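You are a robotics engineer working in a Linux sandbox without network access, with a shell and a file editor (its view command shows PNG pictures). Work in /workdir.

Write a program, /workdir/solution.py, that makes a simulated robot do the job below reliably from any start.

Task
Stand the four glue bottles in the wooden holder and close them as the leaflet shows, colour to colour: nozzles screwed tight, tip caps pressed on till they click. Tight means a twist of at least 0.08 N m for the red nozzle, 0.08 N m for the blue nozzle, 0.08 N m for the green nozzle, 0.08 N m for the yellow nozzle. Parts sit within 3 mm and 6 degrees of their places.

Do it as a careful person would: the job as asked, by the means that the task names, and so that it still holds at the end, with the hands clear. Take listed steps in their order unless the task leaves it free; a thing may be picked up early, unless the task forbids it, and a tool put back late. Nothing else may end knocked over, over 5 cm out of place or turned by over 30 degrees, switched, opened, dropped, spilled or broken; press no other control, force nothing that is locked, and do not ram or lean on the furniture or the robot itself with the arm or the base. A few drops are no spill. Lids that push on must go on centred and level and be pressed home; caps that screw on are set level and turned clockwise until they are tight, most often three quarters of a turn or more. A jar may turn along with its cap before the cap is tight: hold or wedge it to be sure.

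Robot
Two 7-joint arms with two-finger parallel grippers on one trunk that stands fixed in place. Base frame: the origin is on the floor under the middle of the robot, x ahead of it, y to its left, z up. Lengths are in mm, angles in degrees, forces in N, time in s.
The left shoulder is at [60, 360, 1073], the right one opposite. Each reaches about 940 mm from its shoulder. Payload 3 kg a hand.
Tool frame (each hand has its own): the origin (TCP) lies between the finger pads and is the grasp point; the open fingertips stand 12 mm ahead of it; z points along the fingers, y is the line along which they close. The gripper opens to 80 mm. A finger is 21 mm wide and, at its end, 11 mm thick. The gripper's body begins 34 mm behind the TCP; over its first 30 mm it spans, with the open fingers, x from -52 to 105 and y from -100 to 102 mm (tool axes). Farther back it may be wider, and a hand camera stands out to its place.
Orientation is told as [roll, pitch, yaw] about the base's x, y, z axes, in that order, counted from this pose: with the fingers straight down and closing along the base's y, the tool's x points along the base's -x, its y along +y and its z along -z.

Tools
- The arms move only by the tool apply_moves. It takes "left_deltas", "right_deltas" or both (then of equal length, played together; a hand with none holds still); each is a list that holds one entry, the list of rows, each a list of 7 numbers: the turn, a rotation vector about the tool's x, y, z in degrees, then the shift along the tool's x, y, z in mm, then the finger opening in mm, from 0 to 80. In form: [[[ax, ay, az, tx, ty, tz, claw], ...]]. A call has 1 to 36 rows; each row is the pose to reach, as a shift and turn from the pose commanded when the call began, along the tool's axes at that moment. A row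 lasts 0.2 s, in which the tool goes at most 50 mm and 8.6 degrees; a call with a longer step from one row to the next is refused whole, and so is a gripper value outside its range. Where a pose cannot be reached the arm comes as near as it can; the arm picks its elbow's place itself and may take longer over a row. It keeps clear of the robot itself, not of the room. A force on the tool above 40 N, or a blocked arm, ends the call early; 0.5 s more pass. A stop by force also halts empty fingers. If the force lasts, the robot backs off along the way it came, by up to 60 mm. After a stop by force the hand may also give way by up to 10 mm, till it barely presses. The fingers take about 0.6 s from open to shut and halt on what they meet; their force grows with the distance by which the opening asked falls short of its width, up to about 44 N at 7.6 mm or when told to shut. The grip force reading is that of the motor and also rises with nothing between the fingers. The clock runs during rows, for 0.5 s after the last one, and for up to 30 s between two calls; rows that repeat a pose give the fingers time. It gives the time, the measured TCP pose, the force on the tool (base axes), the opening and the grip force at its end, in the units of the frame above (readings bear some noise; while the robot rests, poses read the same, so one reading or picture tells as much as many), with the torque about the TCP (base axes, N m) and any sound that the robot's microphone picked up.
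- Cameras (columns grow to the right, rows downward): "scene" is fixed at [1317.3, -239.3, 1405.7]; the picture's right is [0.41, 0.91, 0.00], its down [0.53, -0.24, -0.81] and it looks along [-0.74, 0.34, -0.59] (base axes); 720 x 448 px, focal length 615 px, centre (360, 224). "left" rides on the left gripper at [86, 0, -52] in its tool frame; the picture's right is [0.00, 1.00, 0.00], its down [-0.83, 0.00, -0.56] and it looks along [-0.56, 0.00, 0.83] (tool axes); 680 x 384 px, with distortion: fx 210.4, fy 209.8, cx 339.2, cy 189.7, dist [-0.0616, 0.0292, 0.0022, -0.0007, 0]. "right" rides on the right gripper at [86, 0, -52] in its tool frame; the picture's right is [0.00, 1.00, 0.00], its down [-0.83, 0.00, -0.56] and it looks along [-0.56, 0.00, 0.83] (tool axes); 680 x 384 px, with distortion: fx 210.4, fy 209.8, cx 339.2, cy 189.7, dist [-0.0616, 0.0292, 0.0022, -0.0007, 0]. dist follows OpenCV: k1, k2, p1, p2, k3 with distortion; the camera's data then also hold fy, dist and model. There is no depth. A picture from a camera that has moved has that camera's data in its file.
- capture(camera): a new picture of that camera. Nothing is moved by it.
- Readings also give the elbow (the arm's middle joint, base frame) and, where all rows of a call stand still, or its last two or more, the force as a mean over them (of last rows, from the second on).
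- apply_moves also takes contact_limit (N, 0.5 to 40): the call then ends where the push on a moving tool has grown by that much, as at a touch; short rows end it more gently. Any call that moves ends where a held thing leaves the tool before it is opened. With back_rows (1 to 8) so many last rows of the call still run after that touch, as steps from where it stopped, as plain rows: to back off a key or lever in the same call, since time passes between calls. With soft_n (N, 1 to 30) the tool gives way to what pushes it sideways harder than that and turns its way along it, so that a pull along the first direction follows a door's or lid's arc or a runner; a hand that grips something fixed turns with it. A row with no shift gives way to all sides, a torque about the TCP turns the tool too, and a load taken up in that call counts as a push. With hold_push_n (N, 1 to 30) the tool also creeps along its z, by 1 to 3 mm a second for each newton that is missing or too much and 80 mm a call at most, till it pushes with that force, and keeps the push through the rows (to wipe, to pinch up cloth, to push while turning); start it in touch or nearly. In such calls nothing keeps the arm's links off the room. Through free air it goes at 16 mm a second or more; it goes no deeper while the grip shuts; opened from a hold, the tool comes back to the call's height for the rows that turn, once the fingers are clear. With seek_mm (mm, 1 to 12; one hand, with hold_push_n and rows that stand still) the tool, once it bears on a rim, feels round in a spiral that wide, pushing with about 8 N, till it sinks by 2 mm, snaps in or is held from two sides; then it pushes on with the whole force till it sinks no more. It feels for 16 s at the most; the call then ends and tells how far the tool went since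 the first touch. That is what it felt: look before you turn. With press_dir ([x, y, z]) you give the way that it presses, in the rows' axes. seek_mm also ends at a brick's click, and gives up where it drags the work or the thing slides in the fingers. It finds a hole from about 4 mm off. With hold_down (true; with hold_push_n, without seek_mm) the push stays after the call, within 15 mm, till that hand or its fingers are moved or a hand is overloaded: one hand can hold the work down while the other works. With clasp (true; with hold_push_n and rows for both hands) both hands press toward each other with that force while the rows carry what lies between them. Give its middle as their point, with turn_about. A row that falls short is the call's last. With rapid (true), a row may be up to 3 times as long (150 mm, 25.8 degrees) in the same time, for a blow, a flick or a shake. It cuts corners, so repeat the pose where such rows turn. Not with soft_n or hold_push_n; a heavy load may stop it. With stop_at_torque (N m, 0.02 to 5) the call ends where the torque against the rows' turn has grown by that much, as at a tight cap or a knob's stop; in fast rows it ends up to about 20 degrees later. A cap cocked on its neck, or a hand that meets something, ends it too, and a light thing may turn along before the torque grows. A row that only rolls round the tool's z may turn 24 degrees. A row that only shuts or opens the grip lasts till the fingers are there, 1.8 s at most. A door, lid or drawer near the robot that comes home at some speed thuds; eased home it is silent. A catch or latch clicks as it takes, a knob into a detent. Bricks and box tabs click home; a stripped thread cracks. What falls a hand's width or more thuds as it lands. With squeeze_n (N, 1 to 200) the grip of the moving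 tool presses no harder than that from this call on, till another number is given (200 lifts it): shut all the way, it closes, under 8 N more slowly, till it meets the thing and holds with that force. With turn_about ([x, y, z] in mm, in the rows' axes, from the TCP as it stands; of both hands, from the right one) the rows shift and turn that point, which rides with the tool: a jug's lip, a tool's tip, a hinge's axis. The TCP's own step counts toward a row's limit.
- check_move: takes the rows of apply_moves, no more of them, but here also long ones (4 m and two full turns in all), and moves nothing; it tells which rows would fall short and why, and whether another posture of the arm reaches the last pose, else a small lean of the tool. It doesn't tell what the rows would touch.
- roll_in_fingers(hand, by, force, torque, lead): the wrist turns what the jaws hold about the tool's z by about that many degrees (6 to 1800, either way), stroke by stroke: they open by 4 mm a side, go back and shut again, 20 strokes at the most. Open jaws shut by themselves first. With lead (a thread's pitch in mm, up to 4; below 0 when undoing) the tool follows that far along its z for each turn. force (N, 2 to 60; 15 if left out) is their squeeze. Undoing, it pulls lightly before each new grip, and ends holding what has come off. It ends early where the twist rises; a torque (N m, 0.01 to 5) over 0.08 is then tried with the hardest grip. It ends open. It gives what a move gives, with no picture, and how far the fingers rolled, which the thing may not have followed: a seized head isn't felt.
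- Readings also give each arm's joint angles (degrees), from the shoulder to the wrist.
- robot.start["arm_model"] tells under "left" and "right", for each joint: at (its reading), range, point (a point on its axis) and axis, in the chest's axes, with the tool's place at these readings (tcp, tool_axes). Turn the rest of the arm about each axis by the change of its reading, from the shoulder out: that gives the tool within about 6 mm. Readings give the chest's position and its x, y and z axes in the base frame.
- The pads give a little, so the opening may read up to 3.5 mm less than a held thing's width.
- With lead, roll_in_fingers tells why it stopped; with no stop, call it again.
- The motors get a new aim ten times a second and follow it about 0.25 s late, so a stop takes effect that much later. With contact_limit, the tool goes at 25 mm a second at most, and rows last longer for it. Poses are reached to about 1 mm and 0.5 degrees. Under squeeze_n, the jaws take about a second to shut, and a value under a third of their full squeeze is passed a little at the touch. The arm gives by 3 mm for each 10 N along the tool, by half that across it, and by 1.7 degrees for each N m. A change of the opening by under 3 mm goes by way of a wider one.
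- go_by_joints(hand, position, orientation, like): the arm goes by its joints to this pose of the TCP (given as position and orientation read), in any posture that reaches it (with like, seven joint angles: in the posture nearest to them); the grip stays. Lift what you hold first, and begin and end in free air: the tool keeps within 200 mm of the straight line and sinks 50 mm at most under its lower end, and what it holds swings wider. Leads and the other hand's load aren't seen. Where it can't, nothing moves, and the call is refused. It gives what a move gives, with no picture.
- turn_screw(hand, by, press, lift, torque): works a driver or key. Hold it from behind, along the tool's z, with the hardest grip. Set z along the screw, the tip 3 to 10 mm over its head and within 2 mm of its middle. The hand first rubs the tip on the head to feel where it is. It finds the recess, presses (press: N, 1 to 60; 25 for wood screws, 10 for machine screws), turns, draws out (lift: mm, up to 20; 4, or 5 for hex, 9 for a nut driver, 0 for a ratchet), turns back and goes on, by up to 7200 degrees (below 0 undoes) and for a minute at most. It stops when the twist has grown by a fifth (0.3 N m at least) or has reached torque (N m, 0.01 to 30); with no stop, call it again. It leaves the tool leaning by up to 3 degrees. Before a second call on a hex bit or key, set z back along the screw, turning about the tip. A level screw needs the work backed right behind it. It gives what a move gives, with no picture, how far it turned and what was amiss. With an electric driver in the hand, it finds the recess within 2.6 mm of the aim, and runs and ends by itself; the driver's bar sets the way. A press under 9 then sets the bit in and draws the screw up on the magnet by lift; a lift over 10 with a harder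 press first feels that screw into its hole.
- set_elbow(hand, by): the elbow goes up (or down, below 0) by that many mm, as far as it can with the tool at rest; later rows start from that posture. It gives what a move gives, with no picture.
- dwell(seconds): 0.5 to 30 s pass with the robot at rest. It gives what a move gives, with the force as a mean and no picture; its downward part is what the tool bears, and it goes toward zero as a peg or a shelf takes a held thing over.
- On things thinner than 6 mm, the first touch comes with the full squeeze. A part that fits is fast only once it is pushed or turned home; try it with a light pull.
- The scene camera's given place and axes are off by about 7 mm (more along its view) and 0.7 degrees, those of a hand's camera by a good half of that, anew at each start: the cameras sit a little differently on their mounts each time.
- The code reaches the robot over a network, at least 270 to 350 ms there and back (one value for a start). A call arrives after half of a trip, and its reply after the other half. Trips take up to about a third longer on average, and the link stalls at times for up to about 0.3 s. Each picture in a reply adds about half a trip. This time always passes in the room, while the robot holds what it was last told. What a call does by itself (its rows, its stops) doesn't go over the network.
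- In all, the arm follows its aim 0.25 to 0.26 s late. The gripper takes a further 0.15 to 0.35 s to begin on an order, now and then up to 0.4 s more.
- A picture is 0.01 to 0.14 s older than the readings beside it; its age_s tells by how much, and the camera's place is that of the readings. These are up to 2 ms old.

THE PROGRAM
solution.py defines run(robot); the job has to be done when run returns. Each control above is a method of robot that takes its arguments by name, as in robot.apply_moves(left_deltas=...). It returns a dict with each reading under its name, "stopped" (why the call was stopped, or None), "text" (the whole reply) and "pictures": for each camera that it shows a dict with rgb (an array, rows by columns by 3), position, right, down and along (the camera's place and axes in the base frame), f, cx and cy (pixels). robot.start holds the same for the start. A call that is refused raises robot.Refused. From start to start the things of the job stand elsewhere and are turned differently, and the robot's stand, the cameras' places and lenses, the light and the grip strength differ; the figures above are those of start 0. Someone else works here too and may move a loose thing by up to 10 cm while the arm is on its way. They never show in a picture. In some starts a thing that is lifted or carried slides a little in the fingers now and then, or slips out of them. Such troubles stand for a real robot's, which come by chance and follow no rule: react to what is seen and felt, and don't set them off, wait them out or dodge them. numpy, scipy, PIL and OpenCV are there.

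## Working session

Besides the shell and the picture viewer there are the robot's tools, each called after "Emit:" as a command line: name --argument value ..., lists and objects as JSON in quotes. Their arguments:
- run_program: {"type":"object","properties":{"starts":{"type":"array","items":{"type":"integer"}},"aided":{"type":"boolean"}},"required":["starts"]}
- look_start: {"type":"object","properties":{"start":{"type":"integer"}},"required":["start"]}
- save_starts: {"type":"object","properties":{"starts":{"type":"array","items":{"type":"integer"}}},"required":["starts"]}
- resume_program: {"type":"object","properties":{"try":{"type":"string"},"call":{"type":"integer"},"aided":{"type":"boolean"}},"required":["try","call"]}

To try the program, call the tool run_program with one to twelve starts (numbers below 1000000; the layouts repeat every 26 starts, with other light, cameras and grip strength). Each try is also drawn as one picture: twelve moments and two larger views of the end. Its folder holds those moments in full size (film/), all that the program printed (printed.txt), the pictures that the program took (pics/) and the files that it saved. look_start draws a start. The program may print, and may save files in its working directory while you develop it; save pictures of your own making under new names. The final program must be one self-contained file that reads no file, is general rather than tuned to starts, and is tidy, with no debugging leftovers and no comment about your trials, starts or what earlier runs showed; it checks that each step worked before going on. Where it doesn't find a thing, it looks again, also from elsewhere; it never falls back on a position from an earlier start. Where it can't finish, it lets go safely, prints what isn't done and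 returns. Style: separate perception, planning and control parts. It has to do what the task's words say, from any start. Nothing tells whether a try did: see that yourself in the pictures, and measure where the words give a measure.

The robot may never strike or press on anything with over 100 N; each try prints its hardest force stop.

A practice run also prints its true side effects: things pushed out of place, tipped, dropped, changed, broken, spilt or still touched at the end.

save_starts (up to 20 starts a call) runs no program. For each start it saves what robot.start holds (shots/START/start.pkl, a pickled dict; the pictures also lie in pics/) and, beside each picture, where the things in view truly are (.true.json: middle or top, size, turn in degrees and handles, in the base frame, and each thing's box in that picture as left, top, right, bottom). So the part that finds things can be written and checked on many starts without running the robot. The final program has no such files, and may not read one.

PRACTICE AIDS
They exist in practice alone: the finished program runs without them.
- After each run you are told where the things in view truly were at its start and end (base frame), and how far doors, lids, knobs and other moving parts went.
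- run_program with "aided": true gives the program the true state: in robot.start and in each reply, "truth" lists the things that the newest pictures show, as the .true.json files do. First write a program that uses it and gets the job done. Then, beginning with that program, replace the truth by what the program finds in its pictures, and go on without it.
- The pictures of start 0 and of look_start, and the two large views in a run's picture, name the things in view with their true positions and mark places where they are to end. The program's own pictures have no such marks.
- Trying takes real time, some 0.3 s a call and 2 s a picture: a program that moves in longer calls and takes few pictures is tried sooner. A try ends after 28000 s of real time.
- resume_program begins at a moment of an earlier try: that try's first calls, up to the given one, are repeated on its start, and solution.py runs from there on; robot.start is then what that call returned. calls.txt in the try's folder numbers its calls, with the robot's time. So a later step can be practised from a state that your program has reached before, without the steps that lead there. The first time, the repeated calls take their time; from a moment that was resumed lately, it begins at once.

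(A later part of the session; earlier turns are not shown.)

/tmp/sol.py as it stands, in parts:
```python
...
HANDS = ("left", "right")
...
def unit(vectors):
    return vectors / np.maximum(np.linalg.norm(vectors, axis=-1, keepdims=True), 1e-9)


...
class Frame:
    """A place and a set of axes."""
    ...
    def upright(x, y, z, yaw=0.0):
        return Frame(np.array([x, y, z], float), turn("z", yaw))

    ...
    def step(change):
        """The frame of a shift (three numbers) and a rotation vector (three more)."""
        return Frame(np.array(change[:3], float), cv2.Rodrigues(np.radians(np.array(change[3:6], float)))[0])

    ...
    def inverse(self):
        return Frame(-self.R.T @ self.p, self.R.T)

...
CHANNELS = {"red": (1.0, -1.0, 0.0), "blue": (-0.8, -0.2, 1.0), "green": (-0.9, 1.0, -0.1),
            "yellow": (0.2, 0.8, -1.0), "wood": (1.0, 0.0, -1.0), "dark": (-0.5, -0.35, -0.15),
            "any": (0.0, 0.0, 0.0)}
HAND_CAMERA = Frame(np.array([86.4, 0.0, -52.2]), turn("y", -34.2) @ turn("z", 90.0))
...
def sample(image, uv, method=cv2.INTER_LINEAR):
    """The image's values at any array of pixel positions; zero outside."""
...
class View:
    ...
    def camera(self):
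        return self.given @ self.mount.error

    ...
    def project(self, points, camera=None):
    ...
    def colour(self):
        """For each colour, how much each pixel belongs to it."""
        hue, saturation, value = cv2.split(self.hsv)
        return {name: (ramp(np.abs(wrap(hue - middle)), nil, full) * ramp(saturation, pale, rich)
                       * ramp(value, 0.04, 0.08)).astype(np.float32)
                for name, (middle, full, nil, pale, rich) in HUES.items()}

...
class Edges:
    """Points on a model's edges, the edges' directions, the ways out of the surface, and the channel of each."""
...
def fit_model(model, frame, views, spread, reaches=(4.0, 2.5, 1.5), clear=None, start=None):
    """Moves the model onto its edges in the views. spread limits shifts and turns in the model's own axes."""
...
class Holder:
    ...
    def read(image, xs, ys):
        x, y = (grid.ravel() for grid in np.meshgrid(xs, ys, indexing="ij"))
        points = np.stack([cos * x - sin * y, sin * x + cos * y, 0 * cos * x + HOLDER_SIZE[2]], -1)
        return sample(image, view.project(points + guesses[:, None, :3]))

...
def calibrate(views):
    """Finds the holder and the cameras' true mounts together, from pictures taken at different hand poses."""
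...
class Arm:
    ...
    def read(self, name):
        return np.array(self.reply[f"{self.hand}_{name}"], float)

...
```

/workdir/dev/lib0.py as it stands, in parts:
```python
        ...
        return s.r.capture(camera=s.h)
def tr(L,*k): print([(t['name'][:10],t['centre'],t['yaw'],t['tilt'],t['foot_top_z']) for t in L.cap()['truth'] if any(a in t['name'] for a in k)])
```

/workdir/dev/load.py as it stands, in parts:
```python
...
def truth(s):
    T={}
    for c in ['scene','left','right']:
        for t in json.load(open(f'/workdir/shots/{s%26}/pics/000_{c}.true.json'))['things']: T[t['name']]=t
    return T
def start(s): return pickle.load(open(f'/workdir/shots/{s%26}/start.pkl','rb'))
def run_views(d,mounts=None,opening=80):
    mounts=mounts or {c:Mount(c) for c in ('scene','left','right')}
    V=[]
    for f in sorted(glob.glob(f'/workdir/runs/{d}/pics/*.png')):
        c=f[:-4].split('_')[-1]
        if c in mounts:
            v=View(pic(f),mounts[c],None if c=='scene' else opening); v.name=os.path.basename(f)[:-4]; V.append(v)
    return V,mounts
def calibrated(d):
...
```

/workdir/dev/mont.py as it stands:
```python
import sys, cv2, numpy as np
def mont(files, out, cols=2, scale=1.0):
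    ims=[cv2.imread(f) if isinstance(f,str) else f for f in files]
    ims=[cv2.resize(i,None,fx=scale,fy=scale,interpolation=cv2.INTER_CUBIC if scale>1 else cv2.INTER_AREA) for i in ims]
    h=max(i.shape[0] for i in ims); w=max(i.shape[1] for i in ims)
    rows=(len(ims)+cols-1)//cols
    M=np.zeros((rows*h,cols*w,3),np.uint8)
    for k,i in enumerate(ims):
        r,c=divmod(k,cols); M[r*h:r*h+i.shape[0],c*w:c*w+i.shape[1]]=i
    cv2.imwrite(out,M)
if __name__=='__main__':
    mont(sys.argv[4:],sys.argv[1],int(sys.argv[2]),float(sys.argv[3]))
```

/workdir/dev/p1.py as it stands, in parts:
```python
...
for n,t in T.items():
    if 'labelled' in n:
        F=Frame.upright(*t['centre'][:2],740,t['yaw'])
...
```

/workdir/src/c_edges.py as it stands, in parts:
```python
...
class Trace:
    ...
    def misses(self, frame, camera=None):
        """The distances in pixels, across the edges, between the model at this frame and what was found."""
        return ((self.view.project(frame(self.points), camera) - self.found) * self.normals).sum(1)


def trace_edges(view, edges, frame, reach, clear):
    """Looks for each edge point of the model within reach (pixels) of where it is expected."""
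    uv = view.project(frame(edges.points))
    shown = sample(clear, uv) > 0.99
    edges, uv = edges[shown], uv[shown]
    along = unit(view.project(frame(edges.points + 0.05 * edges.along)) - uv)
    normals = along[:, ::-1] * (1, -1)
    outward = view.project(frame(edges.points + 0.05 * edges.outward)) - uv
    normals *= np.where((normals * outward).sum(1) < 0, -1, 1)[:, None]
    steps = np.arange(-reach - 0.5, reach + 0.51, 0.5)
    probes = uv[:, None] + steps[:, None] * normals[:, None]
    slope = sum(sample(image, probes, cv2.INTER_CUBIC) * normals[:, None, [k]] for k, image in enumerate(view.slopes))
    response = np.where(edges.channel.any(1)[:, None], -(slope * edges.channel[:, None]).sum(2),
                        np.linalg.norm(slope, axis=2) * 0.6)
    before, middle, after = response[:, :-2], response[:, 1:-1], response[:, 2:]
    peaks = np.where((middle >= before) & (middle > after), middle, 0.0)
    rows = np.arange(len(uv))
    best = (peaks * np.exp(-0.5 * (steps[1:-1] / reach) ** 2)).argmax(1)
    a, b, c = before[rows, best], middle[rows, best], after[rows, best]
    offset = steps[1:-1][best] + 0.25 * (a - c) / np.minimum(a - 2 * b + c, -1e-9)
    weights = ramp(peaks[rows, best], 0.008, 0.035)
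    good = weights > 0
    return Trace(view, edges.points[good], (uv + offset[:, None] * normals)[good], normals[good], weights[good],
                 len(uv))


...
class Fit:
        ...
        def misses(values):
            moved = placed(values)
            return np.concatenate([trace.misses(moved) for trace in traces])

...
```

View /tmp/m.png

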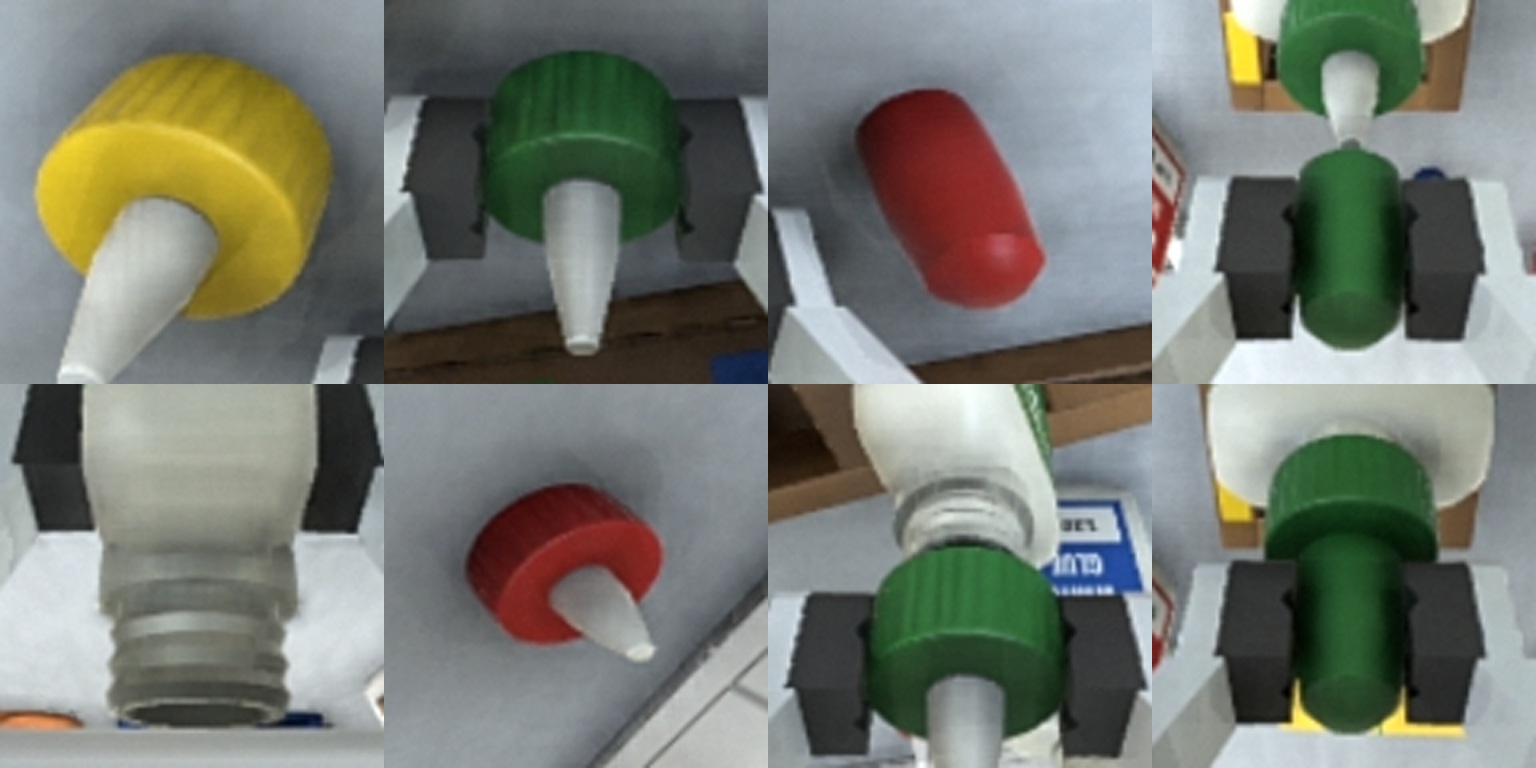

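```bash
cd /workdir && cat > src/e_shapes.py <<'EOF'

# ======================================================================================================================
# Perception: the shapes of the parts
# ======================================================================================================================

class Shape:
    """A part as a mesh of rings round its z axis, from the foot up, with some faces painted in its colour."""

    def __init__(self, kind, rings, painted, pieces):
        self.kind, self.rings = kind, rings
        self.height = float(rings[-1, 0, 2])
        self.pieces = [rings[(rings[:, 0, 2] >= low) & (rings[:, 0, 2] <= high)][:, ::2].reshape(-1, 3)
                       for low, high in pieces]
        beside = np.roll(rings, -1, axis=1)
        self.middles = (rings[:-1] + rings[1:] + beside[:-1] + beside[1:]) / 4
        across = np.cross(beside[1:] - rings[:-1], rings[1:] - beside[:-1]) / 2
        self.normals, self.areas = unit(across), np.linalg.norm(across, axis=2)
        self.paint = painted(self.middles)
        faces = np.arange(self.areas.size).reshape(self.areas.shape)
        starts = np.vstack([rings[1:-1].reshape(-1, 3), beside[:-1].reshape(-1, 3)])
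        ends = np.vstack([beside[1:-1].reshape(-1, 3), beside[1:].reshape(-1, 3)])
        self.seams, self.seam_ways = (starts + ends) / 2, unit(ends - starts)
        self.seam_faces = np.array([np.r_[faces[:-1].ravel(), faces.ravel()],
                                    np.r_[faces[1:].ravel(), np.roll(faces, -1, axis=1).ravel()]])
        self.middles, self.normals = self.middles.reshape(-1, 3), self.normals.reshape(-1, 3)
        self.areas, self.paint = self.areas.ravel(), self.paint.ravel()

    def hides(self, points, eye):
        """Whether the shape stands between each of these points on it and the eye."""
        probes = points[:, None] + np.arange(2.0, 50.0, 2.0)[:, None] * unit(eye - points)[:, None]
        levels, halves = self.rings[1:-1, 0, 2], np.abs(self.rings[1:-1, :, :2]).max(1)
        scaled = [probes[..., k] / np.interp(probes[..., 2], levels, halves[:, k], 1e-6, 1e-6) for k in (0, 1)]
        return (np.hypot(*scaled) < 0.9).any(1)

    def edges(self, eye, colour):
        """The outline and the borders of the paint, as seen from the eye."""
        front = ((eye - self.middles) * self.normals).sum(1) > 0
        steep = (unit(eye - self.middles) * self.normals).sum(1) > 0.2
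        first, second = self.seam_faces
        outline = front[first] != front[second]
        border = steep[first] & steep[second] & (self.paint[first] != self.paint[second])
        inner = np.where(np.where(outline, front[first], self.paint[first]), first, second)
        outward = np.where(outline[:, None], self.normals[first] + self.normals[second],
                           self.seams - self.middles[inner])
        edges = Edges(self.seams, self.seam_ways, unit(outward), self.paint[inner, None] * np.array(CHANNELS[colour]))
        edges = edges[outline | border]
        return edges[~self.hides(edges.points, eye)]


def stacked(levels, longest):
    """Closed rings from (z, outline) pairs, with more rings between those that lie far apart."""
    rings = [np.c_[outline, np.full(len(outline), z)] for z, outline in levels]
    dense = [rings[0] * (1e-3, 1e-3, 1), rings[0]]
    for low, high in zip(rings, rings[1:]):
        dense += list(np.linspace(low, high, int(np.linalg.norm(high - low, axis=1).mean() / longest) + 2)[1:])
    return np.array(dense + [rings[-1] * (1e-3, 1e-3, 1)])


def circle(radius, count=32):
    angles = np.linspace(0, 2 * np.pi, count, endpoint=False)
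    return radius * np.c_[np.cos(angles), np.sin(angles)]


def round_shape(kind, profile, painted_up_to, pieces):
    return Shape(kind, stacked([(z, circle(radius)) for z, radius in profile], 3.0),
                 lambda points: points[..., 2] <= painted_up_to, pieces)


def bottle_shape(length=28.5, width=15.0, power=4.0, heel=3.0, label=(20.0, 10.0, 62.0), panel=(17.0, 13.0, 30.0),
                 band=(66.0, 78.0), shoulder=(80.0, 90.0), collar=(12.5, 94.0), neck=11.0):
    angles = np.radians([0, 2, 8, 17, 28, 40, 50])
    xs = np.r_[length * np.cos(angles) ** (2 / power), label[0], panel[0], 11.5, 5.5]
    quarter = np.c_[xs, width * np.maximum(1 - (xs / length) ** power, 0) ** (1 / power)]
    half = np.vstack([quarter, (0.0, width), quarter[:0:-1] * (-1, 1)])
    body = np.vstack([half, -half])
    mouth = unit(body / (length, width))
    levels = [(0.0, body * (1 - heel / np.array([length, width]))),
              (0.3 * heel, body * (1 - 0.3 * heel / np.array([length, width])))]
    levels += [(z, body) for z in (heel, label[1], panel[1], panel[2], label[2], *band, shoulder[0])]
    levels += [(shoulder[0] + np.sin(a) * (shoulder[1] - shoulder[0]), np.cos(a) * body + (1 - np.cos(a)) * collar[0] * mouth)
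               for a in np.radians([30, 60, 90])]
    levels += [(collar[1], collar[0] * mouth), (collar[1] + 0.1, neck * mouth), (106.0, neck * mouth)]

    def painted(points):
        x, z = np.abs(points[..., 0]), points[..., 2]
        within = [(x < reach) & (z > low) & (z < high) for reach, low, high in (label, panel, (length + 1, *band))]
        return within[0] & ~within[1] | within[2]

    return Shape("bottle", stacked(levels, 7.0), painted, [(0.0, shoulder[1]), (shoulder[1], 106.0)])


BOTTLE = bottle_shape()
NOZZLE = round_shape("nozzle", [(0.0, 14.3), (14.0, 14.3), (14.01, 5.5), (22.0, 4.6), (34.0, 1.9)], 14.01,
                     [(0.0, 14.0), (14.01, 34.0)])
CAP = round_shape("tip cap", [(0.0, 8.2), (14.0, 8.0), (22.5, 7.0), (25.0, 4.5)], 26.0, [(0.0, 25.0)])


@dataclass(eq=False)
class Part:
    """One of the things to put together, and where it was last known to be."""
    shape: Shape
    colour: str
    frame: Frame = None

    def __str__(self):
        return f"{self.colour} {self.shape.kind}"

    def edges(self, eye):
        return self.shape.edges(eye, self.colour)

    @property
    def solids(self):
        return [self.frame(piece) for piece in self.shape.pieces] if self.frame else []
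EOF
cd dev && cat >> load.py <<'EOF'
def parts_of(T):
    P=[]
    for n,t in T.items():
        for k,S in (('labelled',BOTTLE),('nozzle',NOZZLE),('tip cap',CAP)):
            if k in n: P.append(Part(S,n.replace('-',' ').split()[0],Frame.upright(*t['centre'][:2],t['foot_top_z'][0],t['yaw'])))
    return P
def crop(view,part,frame=None,size=60,out=300,trace=None,gain=1.3):
    frame=frame or part.frame
    uv=view.project(frame(part.shape.rings.reshape(-1,3))); c=(uv.min(0)+uv.max(0))/2; size=max(np.ptp(uv,axis=0).max()*1.25,20)
    s=out/size; A=np.array([[s,0,out/2-s*c[0]],[0,s,out/2-s*c[1]]])
    im=cv2.warpAffine(np.clip(view.rgb[...,::-1]*gain,0,255).astype(np.uint8),A,(out,out),flags=cv2.INTER_CUBIC)
    e=part.edges(frame.inverse(view.camera.p))
    for p in view.project(frame(e.points))*s+A[:,2]: cv2.circle(im,tuple(int(x*8) for x in p),8,(255,0,255),-1,cv2.LINE_AA,3)
    if trace is not None:
        for p in trace.found*s+A[:,2]: cv2.circle(im,tuple(int(x*8) for x in p),6,(255,255,0),-1,cv2.LINE_AA,3)
    return im
EOF
cat > p3.py <<'EOF'
from load import *
V,M,H=calibrated('011_start0')
C,_=run_views('010_start0',M); C={v.name[:3]:v for v in C if v.mount.name=='left'}
P={str(p):p for p in parts_of(truth(0))}
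ims=[]
def show(n,name,F=None,op=80,spread=(3,3,.3,0,0,5)):
    v=C[n]; v.opening=op; p=P[name]; F=F or p.frame
    f=fit_model(p,F,[v],spread)
    print(n,name,(F.inverse@f.frame).change,f.agreement)
    ims.append(crop(v,p,f.frame,out=380,trace=f.traces[0]))
show('037','yellow nozzle',op=28); show('037','red tip cap',op=28); show('037','green nozzle',op=28);show('015','red nozzle',op=29)
show('015','green bottle',op=29); show('140','blue bottle',op=16); show('052','yellow bottle',op=28); show('023','red bottle',op=29)
show('140','green tip cap',Frame.upright(697,60,886),op=16)
show('140','green nozzle',Frame.upright(697,60,844),op=16)
show('023','green bottle',Frame.upright(697,60,784,90),op=29)
v=C['140']; im=v.rgb[...,::-1].copy(); m=v.own_hand>0; im[m]=im[m]//2+np.array([0,0,100],np.uint8); ims.append(cv2.resize(im[194:384,245:435],(380,380)))
mont(ims,'/tmp/m.png',4)
EOF
python3 p3.py
```

```text
037 yellow nozzle [ 0.65 -0.24 -0.49  0.    0.    4.78] 0.43820224719101125
037 red tip cap [ 0.76  1.37 -0.87  0.    0.    2.7 ] 0.9615384615384616
037 green nozzle [ 0.05  0.1  -0.05  0.    0.    0.05] 0.5915492957746479
015 red nozzle [ 0.27  0.32 -0.09  0.    0.    3.76] 0.8636363636363636
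015 green bottle [ 0.98 -0.67 -0.37  0.    0.    0.43] 0.6847826086956522
140 blue bottle [-0.01  0.24 -0.4   0.    0.    0.46] 0.7414634146341463
052 yellow bottle [-0.64 -0.55 -0.53  0.    0.    0.2 ] 0.6710526315789473
023 red bottle [ 0.15 -1.44  0.35  0.    0.   -0.82] 0.7836538461538461
140 green tip cap [-1.42  0.35 -0.44  0.    0.   -8.23] 1.0
140 green nozzle [-0.79  0.47  0.22  0.    0.    1.8 ] 0.7912087912087912
023 green bottle [ 0.45  0.4  -0.46  0.    0.    0.57] 0.7362637362637363
```

View /tmp/m.png

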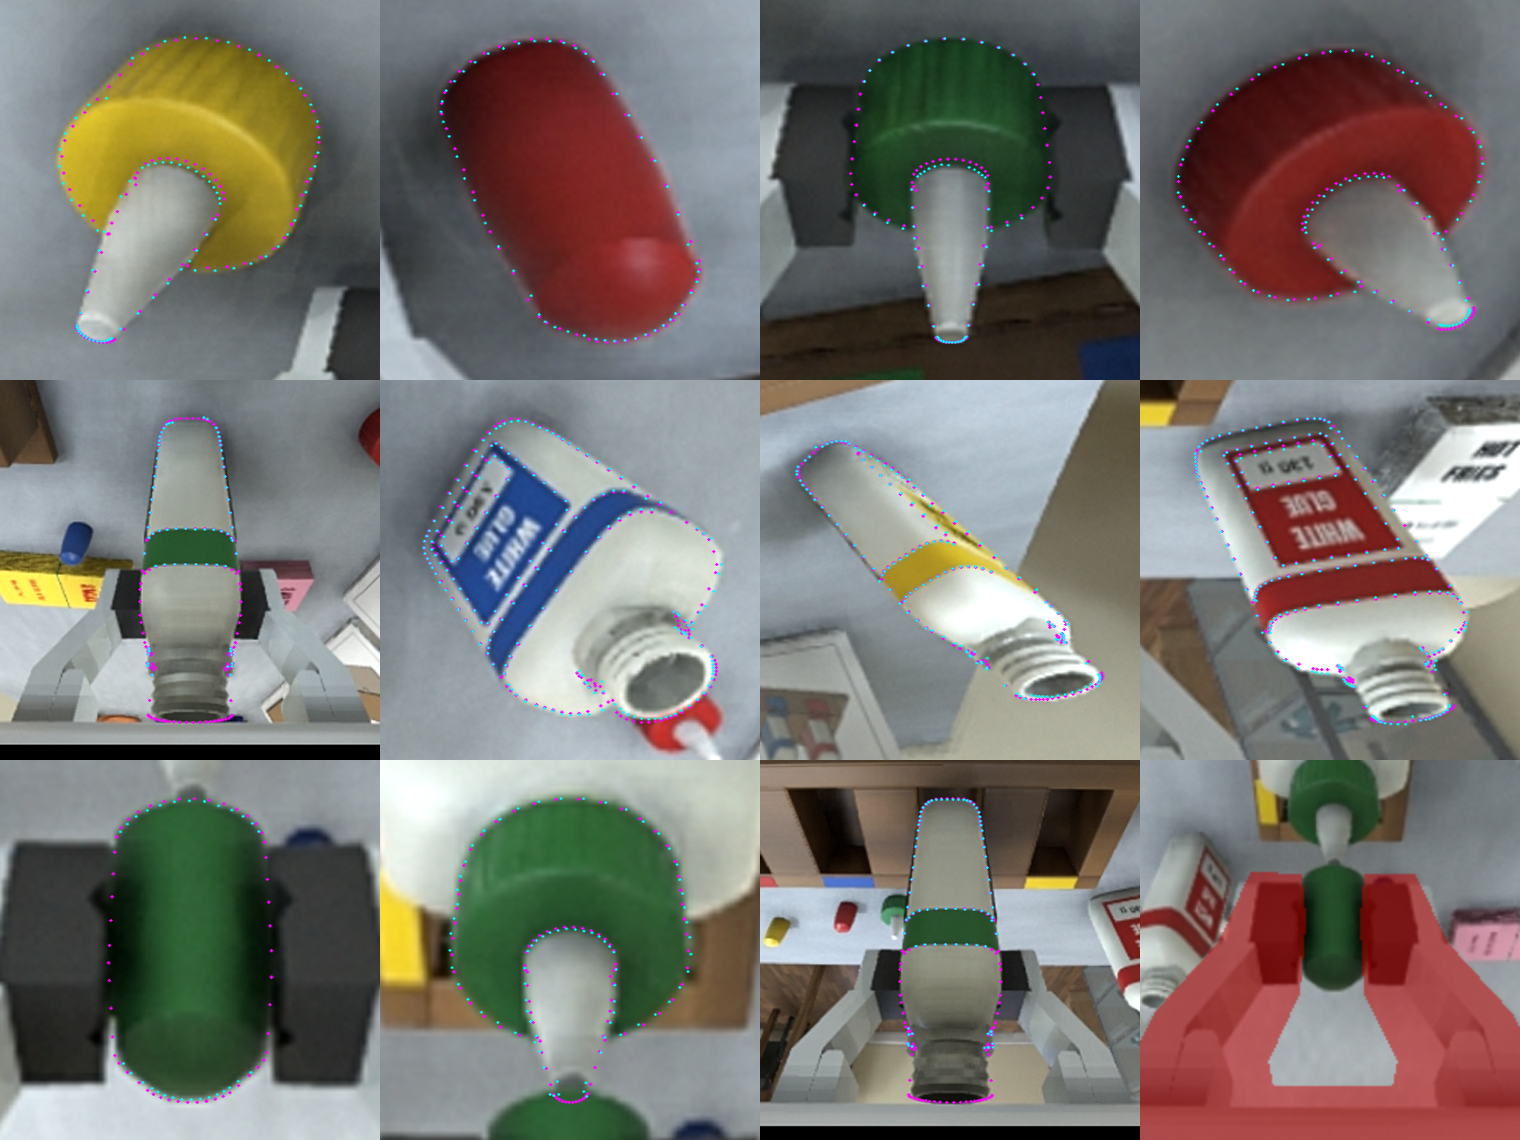

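```bash
cd /workdir && python3 - <<'EOF'
import re
s=open('src/c_edges.py').read()
s=s.replace("""    shown = sample(clear, uv) > 0.99
    edges, uv = edges[shown], uv[shown]
""","""    spaced = np.unique(np.floor(uv / 2) @ (1.0, 1e4), return_index=True)[1]
    shown = spaced[sample(clear, uv[spaced]) > 0.99]
    edges, uv = edges[shown], uv[shown]
""")
open('src/c_edges.py','w').write(s)
EOF
cat runs/011_start0/printed.txt | cut -c1-200 | head -14; cd dev; cat > p4.py <<'EOF'
from load import *
import re
for d in ('011_start0','011_start4','011_start6'):
    V,M,H=calibrated(d)
    txt=open(f'/workdir/runs/{d}/printed.txt').read()
    D=[np.array(m.split(),float) for m in re.findall(r'cam \[([^\]]*)\]',txt)]
    S=[v for v in V if not v.name.startswith('000')]
    G=[v.given for v in S]
    for lam in (0,0.5,1,-0.5):
        for v,g,dd in zip(S,G,D):
            v.given=g@HAND_CAMERA.inverse@Frame.step(-lam*dd)@HAND_CAMERA
        h,tr=calibrate(S)
        r=np.concatenate([t.misses(h.frame) for t in tr])
        print(d,lam,'med',np.median(abs(r)).round(3),h.frame.p,[M[c].error.change for c in HANDS])
EOF
python3 p4.py
```

```text
right [591.67  57.34 965.74] -45 15 err [-0.27  0.56  0.36] cam [ 0.09  0.62 -0.28  0.09  0.02 -0.08] [26.7 30.   9.7 92.4 11.4 61.1 74.6] [35. 30.  0. 93. 17. 62. 71.]
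right [651.5   57.44 910.4 ] 0 -12 err [ 0.2  -0.44 -0.6 ] cam [-0.56  0.41 -0.09 -0.03 -0.04 -0.04] [ 31.1  36.6   6.   92.6 -16.   42.4  47.1] [ 36.  36.   0.  93. -11.  42.  44.]
right [ 623.96   25.27 1005.52] 45 20 err [-0.26  0.23  0.88] cam [-0.42 -0.12 -0.37  0.02  0.01 -0.  ] [ 25.4  44.4  16.8  60.9 -13.6  96.   -4.3] [35. 44.  0. 61. -3. 95. -9.]
right [734.17  29.99 935.28] 120 0 err [ 0.33 -1.29  0.02] cam [-0.19 -0.52 -0.54 -0.03 -0.02 -0.07] [ 15.2  56.   27.1  56.6 -23.4  72.  -80.6] [ 30.  53.   0.  57.  -0.  70. -90.]
right [632.56  65.05 910.52] 165 25 err [-0.46  0.05 -0.32] cam [ 0.59 -0.24 -0.13  0.01 -0.09 -0.07] [ 19.   36.6  24.1  97.1 -52.   44.8 -90.7] [  39.   34.    0.   99.  -34.   38. -100.]
right [609.8   65.65 955.74] 205 5 err [ 0.2  -0.45 -1.04] cam [ 0.79  0.01 -0.36  0.02 -0.06 -0.05] [   1.    38.9   45.2   94.   -34.    55.8 -147.3] [  38.   30.    0.   95.   -1.   50. -166.]
left [591.67  57.34 965.74] 53 15 err [ 0.33 -1.04  0.16] cam [ 0.5   0.3   0.08  0.05 -0.05 -0.11] [  8.8  20.   18.9 109.2  10.4  55.   73.6] [ 26.  19.   0. 109.  18.  56.  69.]
left [652.01  50.07 910.4 ] 8 -12 err [-0.51 -0.07  0.3 ] cam [ 0.07  0.05 -0.   -0.02  0.05 -0.13] [ 15.8  28.3  13.7 107.3 -22.7  37.4  53. ] [ 29.  27.   0. 108. -12.  36.  46.]
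left [ 637.77   75.64 1005.52] -37 20 err [ 0.63 -0.24 -0.32] cam [ 0.3   0.19  0.24  0.02  0.04 -0.04] [  9.1  35.8  25.   77.3 -15.7  90.   -1.6] [27. 33.  0. 78. -3. 89. -9.]
left [749.    75.95 935.28] -112 0 err [-0.    0.05 -0.28] cam [-0.21 -0.29  0.19  0.07  0.02 -0.13] [ -1.4  49.7  35.7  72.3 -28.9  66.9 -75.8] [ 22.  44.   0.  74.   0.  63. -89.]
left [633.92  45.32 910.52] -157 25 err [0.18 0.48 0.58] cam [-0.37  0.29 -0.21  0.08 -0.07 -0.1 ] [  0.1  30.   34.1 110.5 -58.1  42.9 -84.4] [ 31.  25.   0. 113. -39.  33. -95.]
left [610.78  51.5  955.74] -197 5 err [-0.58  0.3  -0.54] cam [-0.06  0.33  0.04 -0.01  0.01 -0.09] [ -20.9   31.9   55.7  110.   -35.7   51.1 -144.6] [  29.   19.    0.  112.   -2.   44. -166.]
[664.78  59.87 739.66] 0.07848945690615194 [array([-0.88, -1.96, -3.49, -0.13, -0.05, -0.21]), array([ 3.81,  0.9 , -0.83, -0.48,  0.06,  0.22])] 7.205624103546143
[0.18, 0.13, 0.27, 0.37, 0.16, 0.19, 0.37, 0.28, 0.25, 0.24, 0.19, 0.2, 0.38, 0.27]
011_start0 0 med 0.239 [664.77  59.86 739.5 ] [array([-0.81, -2.45, -3.26, -0.22, -0.06, -0.23]), array([ 3.37,  0.41, -0.54, -0.56,  0.16,  0.31])]
011_start0 0.5 med 0.192 [664.82  59.8  739.5 ] [array([-0.89, -2.09, -3.4 , -0.14, -0.04, -0.22]), array([ 3.84,  0.38, -0.98, -0.59,  0.05,  0.29])]
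011_start0 1 med 0.181 [664.83  59.74 739.39] [array([-0.95, -1.85, -3.48, -0.09, -0.02, -0.21]), array([ 4.22,  0.58, -1.13, -0.56, -0.03,  0.28])]
011_start0 -0.5 med 0.292 [664.63  59.94 739.12] [array([-0.86, -3.02, -3.07, -0.31, -0.05, -0.18]), array([ 2.95,  0.93,  0.58, -0.42,  0.26,  0.3 ])]
011_start4 0 med 0.269 [724.18 -74.13 740.07] [array([-0.48,  3.32,  3.28, -0.32,  0.48,  0.3 ]), array([-3.6 , -2.36,  1.89, -0.23, -0.24,  0.11])]
011_start4 0.5 med 0.223 [724.35 -74.29 739.8 ] [array([-0.19,  2.68,  3.6 , -0.44,  0.42,  0.31]), array([-3.64, -2.57,  2.22, -0.27, -0.22,  0.17])]
011_start4 1 med 0.205 [724.51 -74.45 739.57] [array([-0.13,  2.14,  3.88, -0.53,  0.41,  0.34]), array([-3.53, -2.59,  2.39, -0.26, -0.23,  0.22])]
011_start4 -0.5 med 0.327 [724.03 -73.99 740.36] [array([-0.79,  4.12,  2.76, -0.17,  0.55,  0.31]), array([-3.44, -2.36,  1.44, -0.23, -0.28,  0.08])]
011_start6 0 med 0.263 [464.47 109.69 739.8 ] [array([ 1.96, -0.15, -8.83, -0.33, -0.03,  0.13]), array([ 1.15, -3.16,  3.72, -0.32,  0.29,  0.3 ])]
011_start6 0.5 med 0.215 [464.71 109.66 739.85] [array([ 1.94, -0.3 , -8.84, -0.36, -0.01,  0.06]), array([ 1.05, -2.78,  3.61, -0.26,  0.33,  0.3 ])]
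011_start6 1 med 0.188 [464.93 109.64 739.95] [array([ 1.93, -0.27, -8.98, -0.36,  0.02, -0.02]), array([ 0.97, -2.48,  3.51, -0.23,  0.35,  0.29])]
011_start6 -0.5 med 0.307 [464.23 109.71 739.78] [array([ 2.04, -0.02, -8.95, -0.28, -0.06,  0.19]), array([ 1.38, -3.77,  3.96, -0.44,  0.23,  0.29])]
```

```bash
cd /workdir/dev && cat > p5.py <<'EOF'
from load import *
import re
data=[]
for d in ('011_start0','011_start4','011_start6'):
    V,M,H=calibrated(d)
    txt=open(f'/workdir/runs/{d}/printed.txt').read()
    D=[np.array(m.split(),float) for m in re.findall(r'cam \[([^\]]*)\]',txt)]
    S=[v for v in V if not v.name.startswith('000')]
    G=[v.given for v in S]
    for v,g,dd in zip(S,G,D): v.given=g@HAND_CAMERA.inverse@Frame.step(-dd)@HAND_CAMERA
    h,tr=calibrate(S)
    data.append((S,M,h,tr,D,[v.given for v in S]))
def run(tag,nx,apply,free_views=False):
  for S,M,h,tr,D,G in data:
    e0={c:M[c].error for c in HANDS}; f0=[(v.focal.copy(),v.centre.copy(),v.distortion.copy()) for v in S]; P0=[t.points.copy() for t in tr]
    def res(x):
        F=h.frame@Frame.upright(*x[:4])
        for k,c in enumerate(HANDS): M[c].error=e0[c]@Frame.step(x[4+6*k:10+6*k])
        apply(x[16:],S,tr,D,G,f0,P0)
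        return np.concatenate([t.misses(F)*t.weights for t in tr]+[x[16:]*0.02])
    s=least_squares(res,np.zeros(16+nx),loss='cauchy',f_scale=0.4); r=res(s.x)
    print(tag,'med',np.median(abs(r)).round(3),'extra',s.x[16:],'d',s.x[:4],s.x[4:7],s.x[10:13])
    res(np.zeros(16+nx))
def lam(x,S,tr,D,G,f0,P0):
    for v,g,dd in zip(S,G,D): v.given=g@HAND_CAMERA.inverse@Frame.step(-dd*np.repeat(x[:2],3))@HAND_CAMERA
def intr(x,S,tr,D,G,f0,P0):
    for v,(f,c,k) in zip(S,f0):
        y=x[:4] if v.mount.name=='left' else x[4:8]
        v.focal=f+y[0]; v.centre=c+y[1:3]; v.distortion=k+np.r_[y[3]/100,0,0,0,0]
def dims(x,S,tr,D,G,f0,P0):
    for t,p in zip(tr,P0):
        q=p.copy(); k=np.clip(np.round(p[:,0]/64+1.5),0,3); cx=(k-1.5)*64; dx=p[:,0]-cx
        q[:,0]+=cx/96*x[0]
        side=abs(abs(dx)-16.2)<1e-3
        q[:,0]+=np.sign(dx)*side*np.where(p[:,1]<-30.9,x[2],x[1])
        q[:,1]+=(abs(p[:,1]-29.8)<1e-3)*x[3]+(abs(p[:,1]+31)<1e-3)*x[4]+(abs(abs(p[:,1])-42.2)<1e-3)*np.sign(p[:,1])*x[5]
        t.points=q
run('lam',2,lam); run('intr',8,intr); run('dims',6,dims)
def both(x,*a): intr(x[6:],*a); dims(x[:6],*a)
run('both',14,both)
EOF
python3 p5.py
```

```text
lam med 0.179 extra [-0.07 -0.55] d [-0.05  0.03 -0.03  0.04] [-0.03 -0.08  0.07] [-0.15 -0.24  0.01]
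lam med 0.198 extra [ 0.03 -0.97] d [-0.19 -0.04  0.07  0.02] [ 0.52  0.01 -0.06] [-0.04 -0.18 -0.1 ]
lam med 0.184 extra [ 0.16 -0.46] d [-0.01  0.02 -0.17 -0.01] [-0.06 -0.14  0.15] [ 0.05 -0.04  0.06]
intr med 0.173 extra [-0.26 -0.7  -0.35 -0.43 -0.06 -0.18 -0.26 -0.29] d [ 0.03  0.   -0.04 -0.  ] [-0.19 -0.2   0.71] [-0.02 -0.23  0.4 ]
intr med 0.204 extra [ 0.47 -1.71  0.33 -0.36 -1.02 -0.48 -0.49 -0.31] d [ 0.02 -0.01  0.12 -0.06] [-0.65  0.05 -0.5 ] [0.07 0.03 1.2 ]
intr med 0.174 extra [ 1.36 -1.24  0.57 -0.19 -0.61 -1.14 -1.23 -0.47] d [ 0.02  0.01 -0.19 -0.01] [-0.16 -0.35 -1.2 ] [-0.04 -0.75  1.38]
dims med 0.151 extra [ 0.09  0.09 -0.13  0.02 -0.25  0.36] d [ 0.01  0.11 -0.16  0.01] [-0.17  0.25 -0.32] [ 0.12  0.17 -0.25]
dims med 0.181 extra [ 0.17 -0.11 -0.12 -0.51 -0.2   0.3 ] d [ 0.02  0.28 -0.17 -0.  ] [ 0.03  0.07 -0.04] [-0.05 -0.18 -0.06]
dims med 0.167 extra [-0.04  0.07 -0.18 -0.21 -0.26  0.22] d [-0.01  0.15 -0.03 -0.01] [-0.05  0.22 -0.09] [ 0.03 -0.09  0.02]
both med 0.147 extra [ 0.08  0.1  -0.15  0.03 -0.24  0.36 -0.46 -1.16 -0.96  0.18 -0.37 -0.63 -0.6   0.13] d [ 0.02  0.09 -0.1  -0.01] [-0.37  0.17  0.27] [0.02 0.2  0.12]
both med 0.173 extra [ 0.19 -0.12 -0.12 -0.48 -0.19  0.31 -0.12 -1.51  0.06 -0.32 -1.33 -0.08 -0.79 -0.16] d [ 0.06  0.26 -0.05 -0.05] [-0.52  0.17  0.11] [ 0.18 -0.16  1.46]
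both med 0.156 extra [-0.08  0.06 -0.21 -0.24 -0.23  0.18  1.49 -1.51  0.07  0.12 -0.61 -1.31 -1.39 -0.36] d [-0.    0.15 -0.17 -0.03] [-0.16 -0.08 -1.43] [-0.11 -0.65  1.34]
```

```bash
cd /workdir && grep -o 'cam \[[^]]*\]' runs/011_start4/printed.txt | head -4; grep -o 'cam \[[^]]*\]' runs/011_start6/printed.txt | head -4; cat runs/011_start0/pics/004_right.json; head -5 runs/011_start0/calls.txt | cut -c1-200; python3 - <<'EOF'
import pickle,numpy as np
for s in (0,1,2,7):
    d=pickle.load(open(f'/workdir/shots/{s}/start.pkl','rb'))
    print({k:(np.round(v,2).tolist()) for k,v in d['pictures']['left'].items() if k in ('position','along','f','fy','cx','cy','dist')},d['left_position'],d['pictures']['left']['rgb'].shape)
EOF
```

```text
cam [ 0.86 -0.16 -0.09  0.06  0.09 -0.01]
cam [ 0.44  0.43 -0.4  -0.07  0.02 -0.02]
cam [ 0.1   0.53 -0.14 -0.03  0.04 -0.04]
cam [-0.89  0.36 -0.35  0.01 -0.1   0.02]
cam [ 0.6  -0.45 -0.2  -0.02  0.03 -0.09]
cam [ 0.48  0.21 -0.55 -0.03  0.02 -0.07]
cam [ 0.8   0.33 -0.13 -0.03 -0.02 -0.09]
cam [-0.32  0.51 -0.33  0.   -0.02 -0.04]
{"position": [542.6, 108.0, 1039.2], "right": [0.7081, 0.7061, -0.0028], "down": [0.6677, -0.6681, 0.3285], "along": [0.2301, -0.2345, -0.9444], "f": 210.4, "cx": 339.2, "cy": 189.7, "fy": 209.8, "dist": [-0.0616, 0.0292, 0.0022, -0.0007, 0], "model": "radial", "age_s": 0.03}1 3.5 s apply_moves
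2 6.8 s apply_moves
3 7.2 s capture
4 10.5 s apply_moves
5 10.9 s capture
{'position': [426.6, 283.3, 1082.0], 'along': [0.56, 0.0, -0.83], 'f': 210.4, 'cx': 339.2, 'cy': 189.7, 'fy': 209.8, 'dist': [-0.06, 0.03, 0.0, -0.0, 0.0]} [513.1, 283.3, 1030.0] (384, 680, 3)
{'position': [561.1, 264.4, 1123.8], 'along': [0.56, 0.0, -0.83], 'f': 210.4, 'cx': 339.2, 'cy': 189.7, 'fy': 209.8, 'dist': [-0.06, 0.03, 0.0, -0.0, 0.0]} [647.3, 264.1, 1071.7] (384, 680, 3)
{'position': [511.2, 192.5, 1101.8], 'along': [0.56, 0.0, -0.83], 'f': 210.4, 'cx': 339.2, 'cy': 189.7, 'fy': 209.8, 'dist': [-0.06, 0.03, 0.0, -0.0, 0.0]} [597.4, 192.8, 1049.6] (384, 680, 3)
{'position': [431.9, 284.3, 1147.0], 'along': [0.56, 0.0, -0.83], 'f': 210.4, 'cx': 339.2, 'cy': 189.7, 'fy': 209.8, 'dist': [-0.06, 0.03, 0.0, -0.0, 0.0]} [518.6, 284.3, 1094.9] (384, 680, 3)
```

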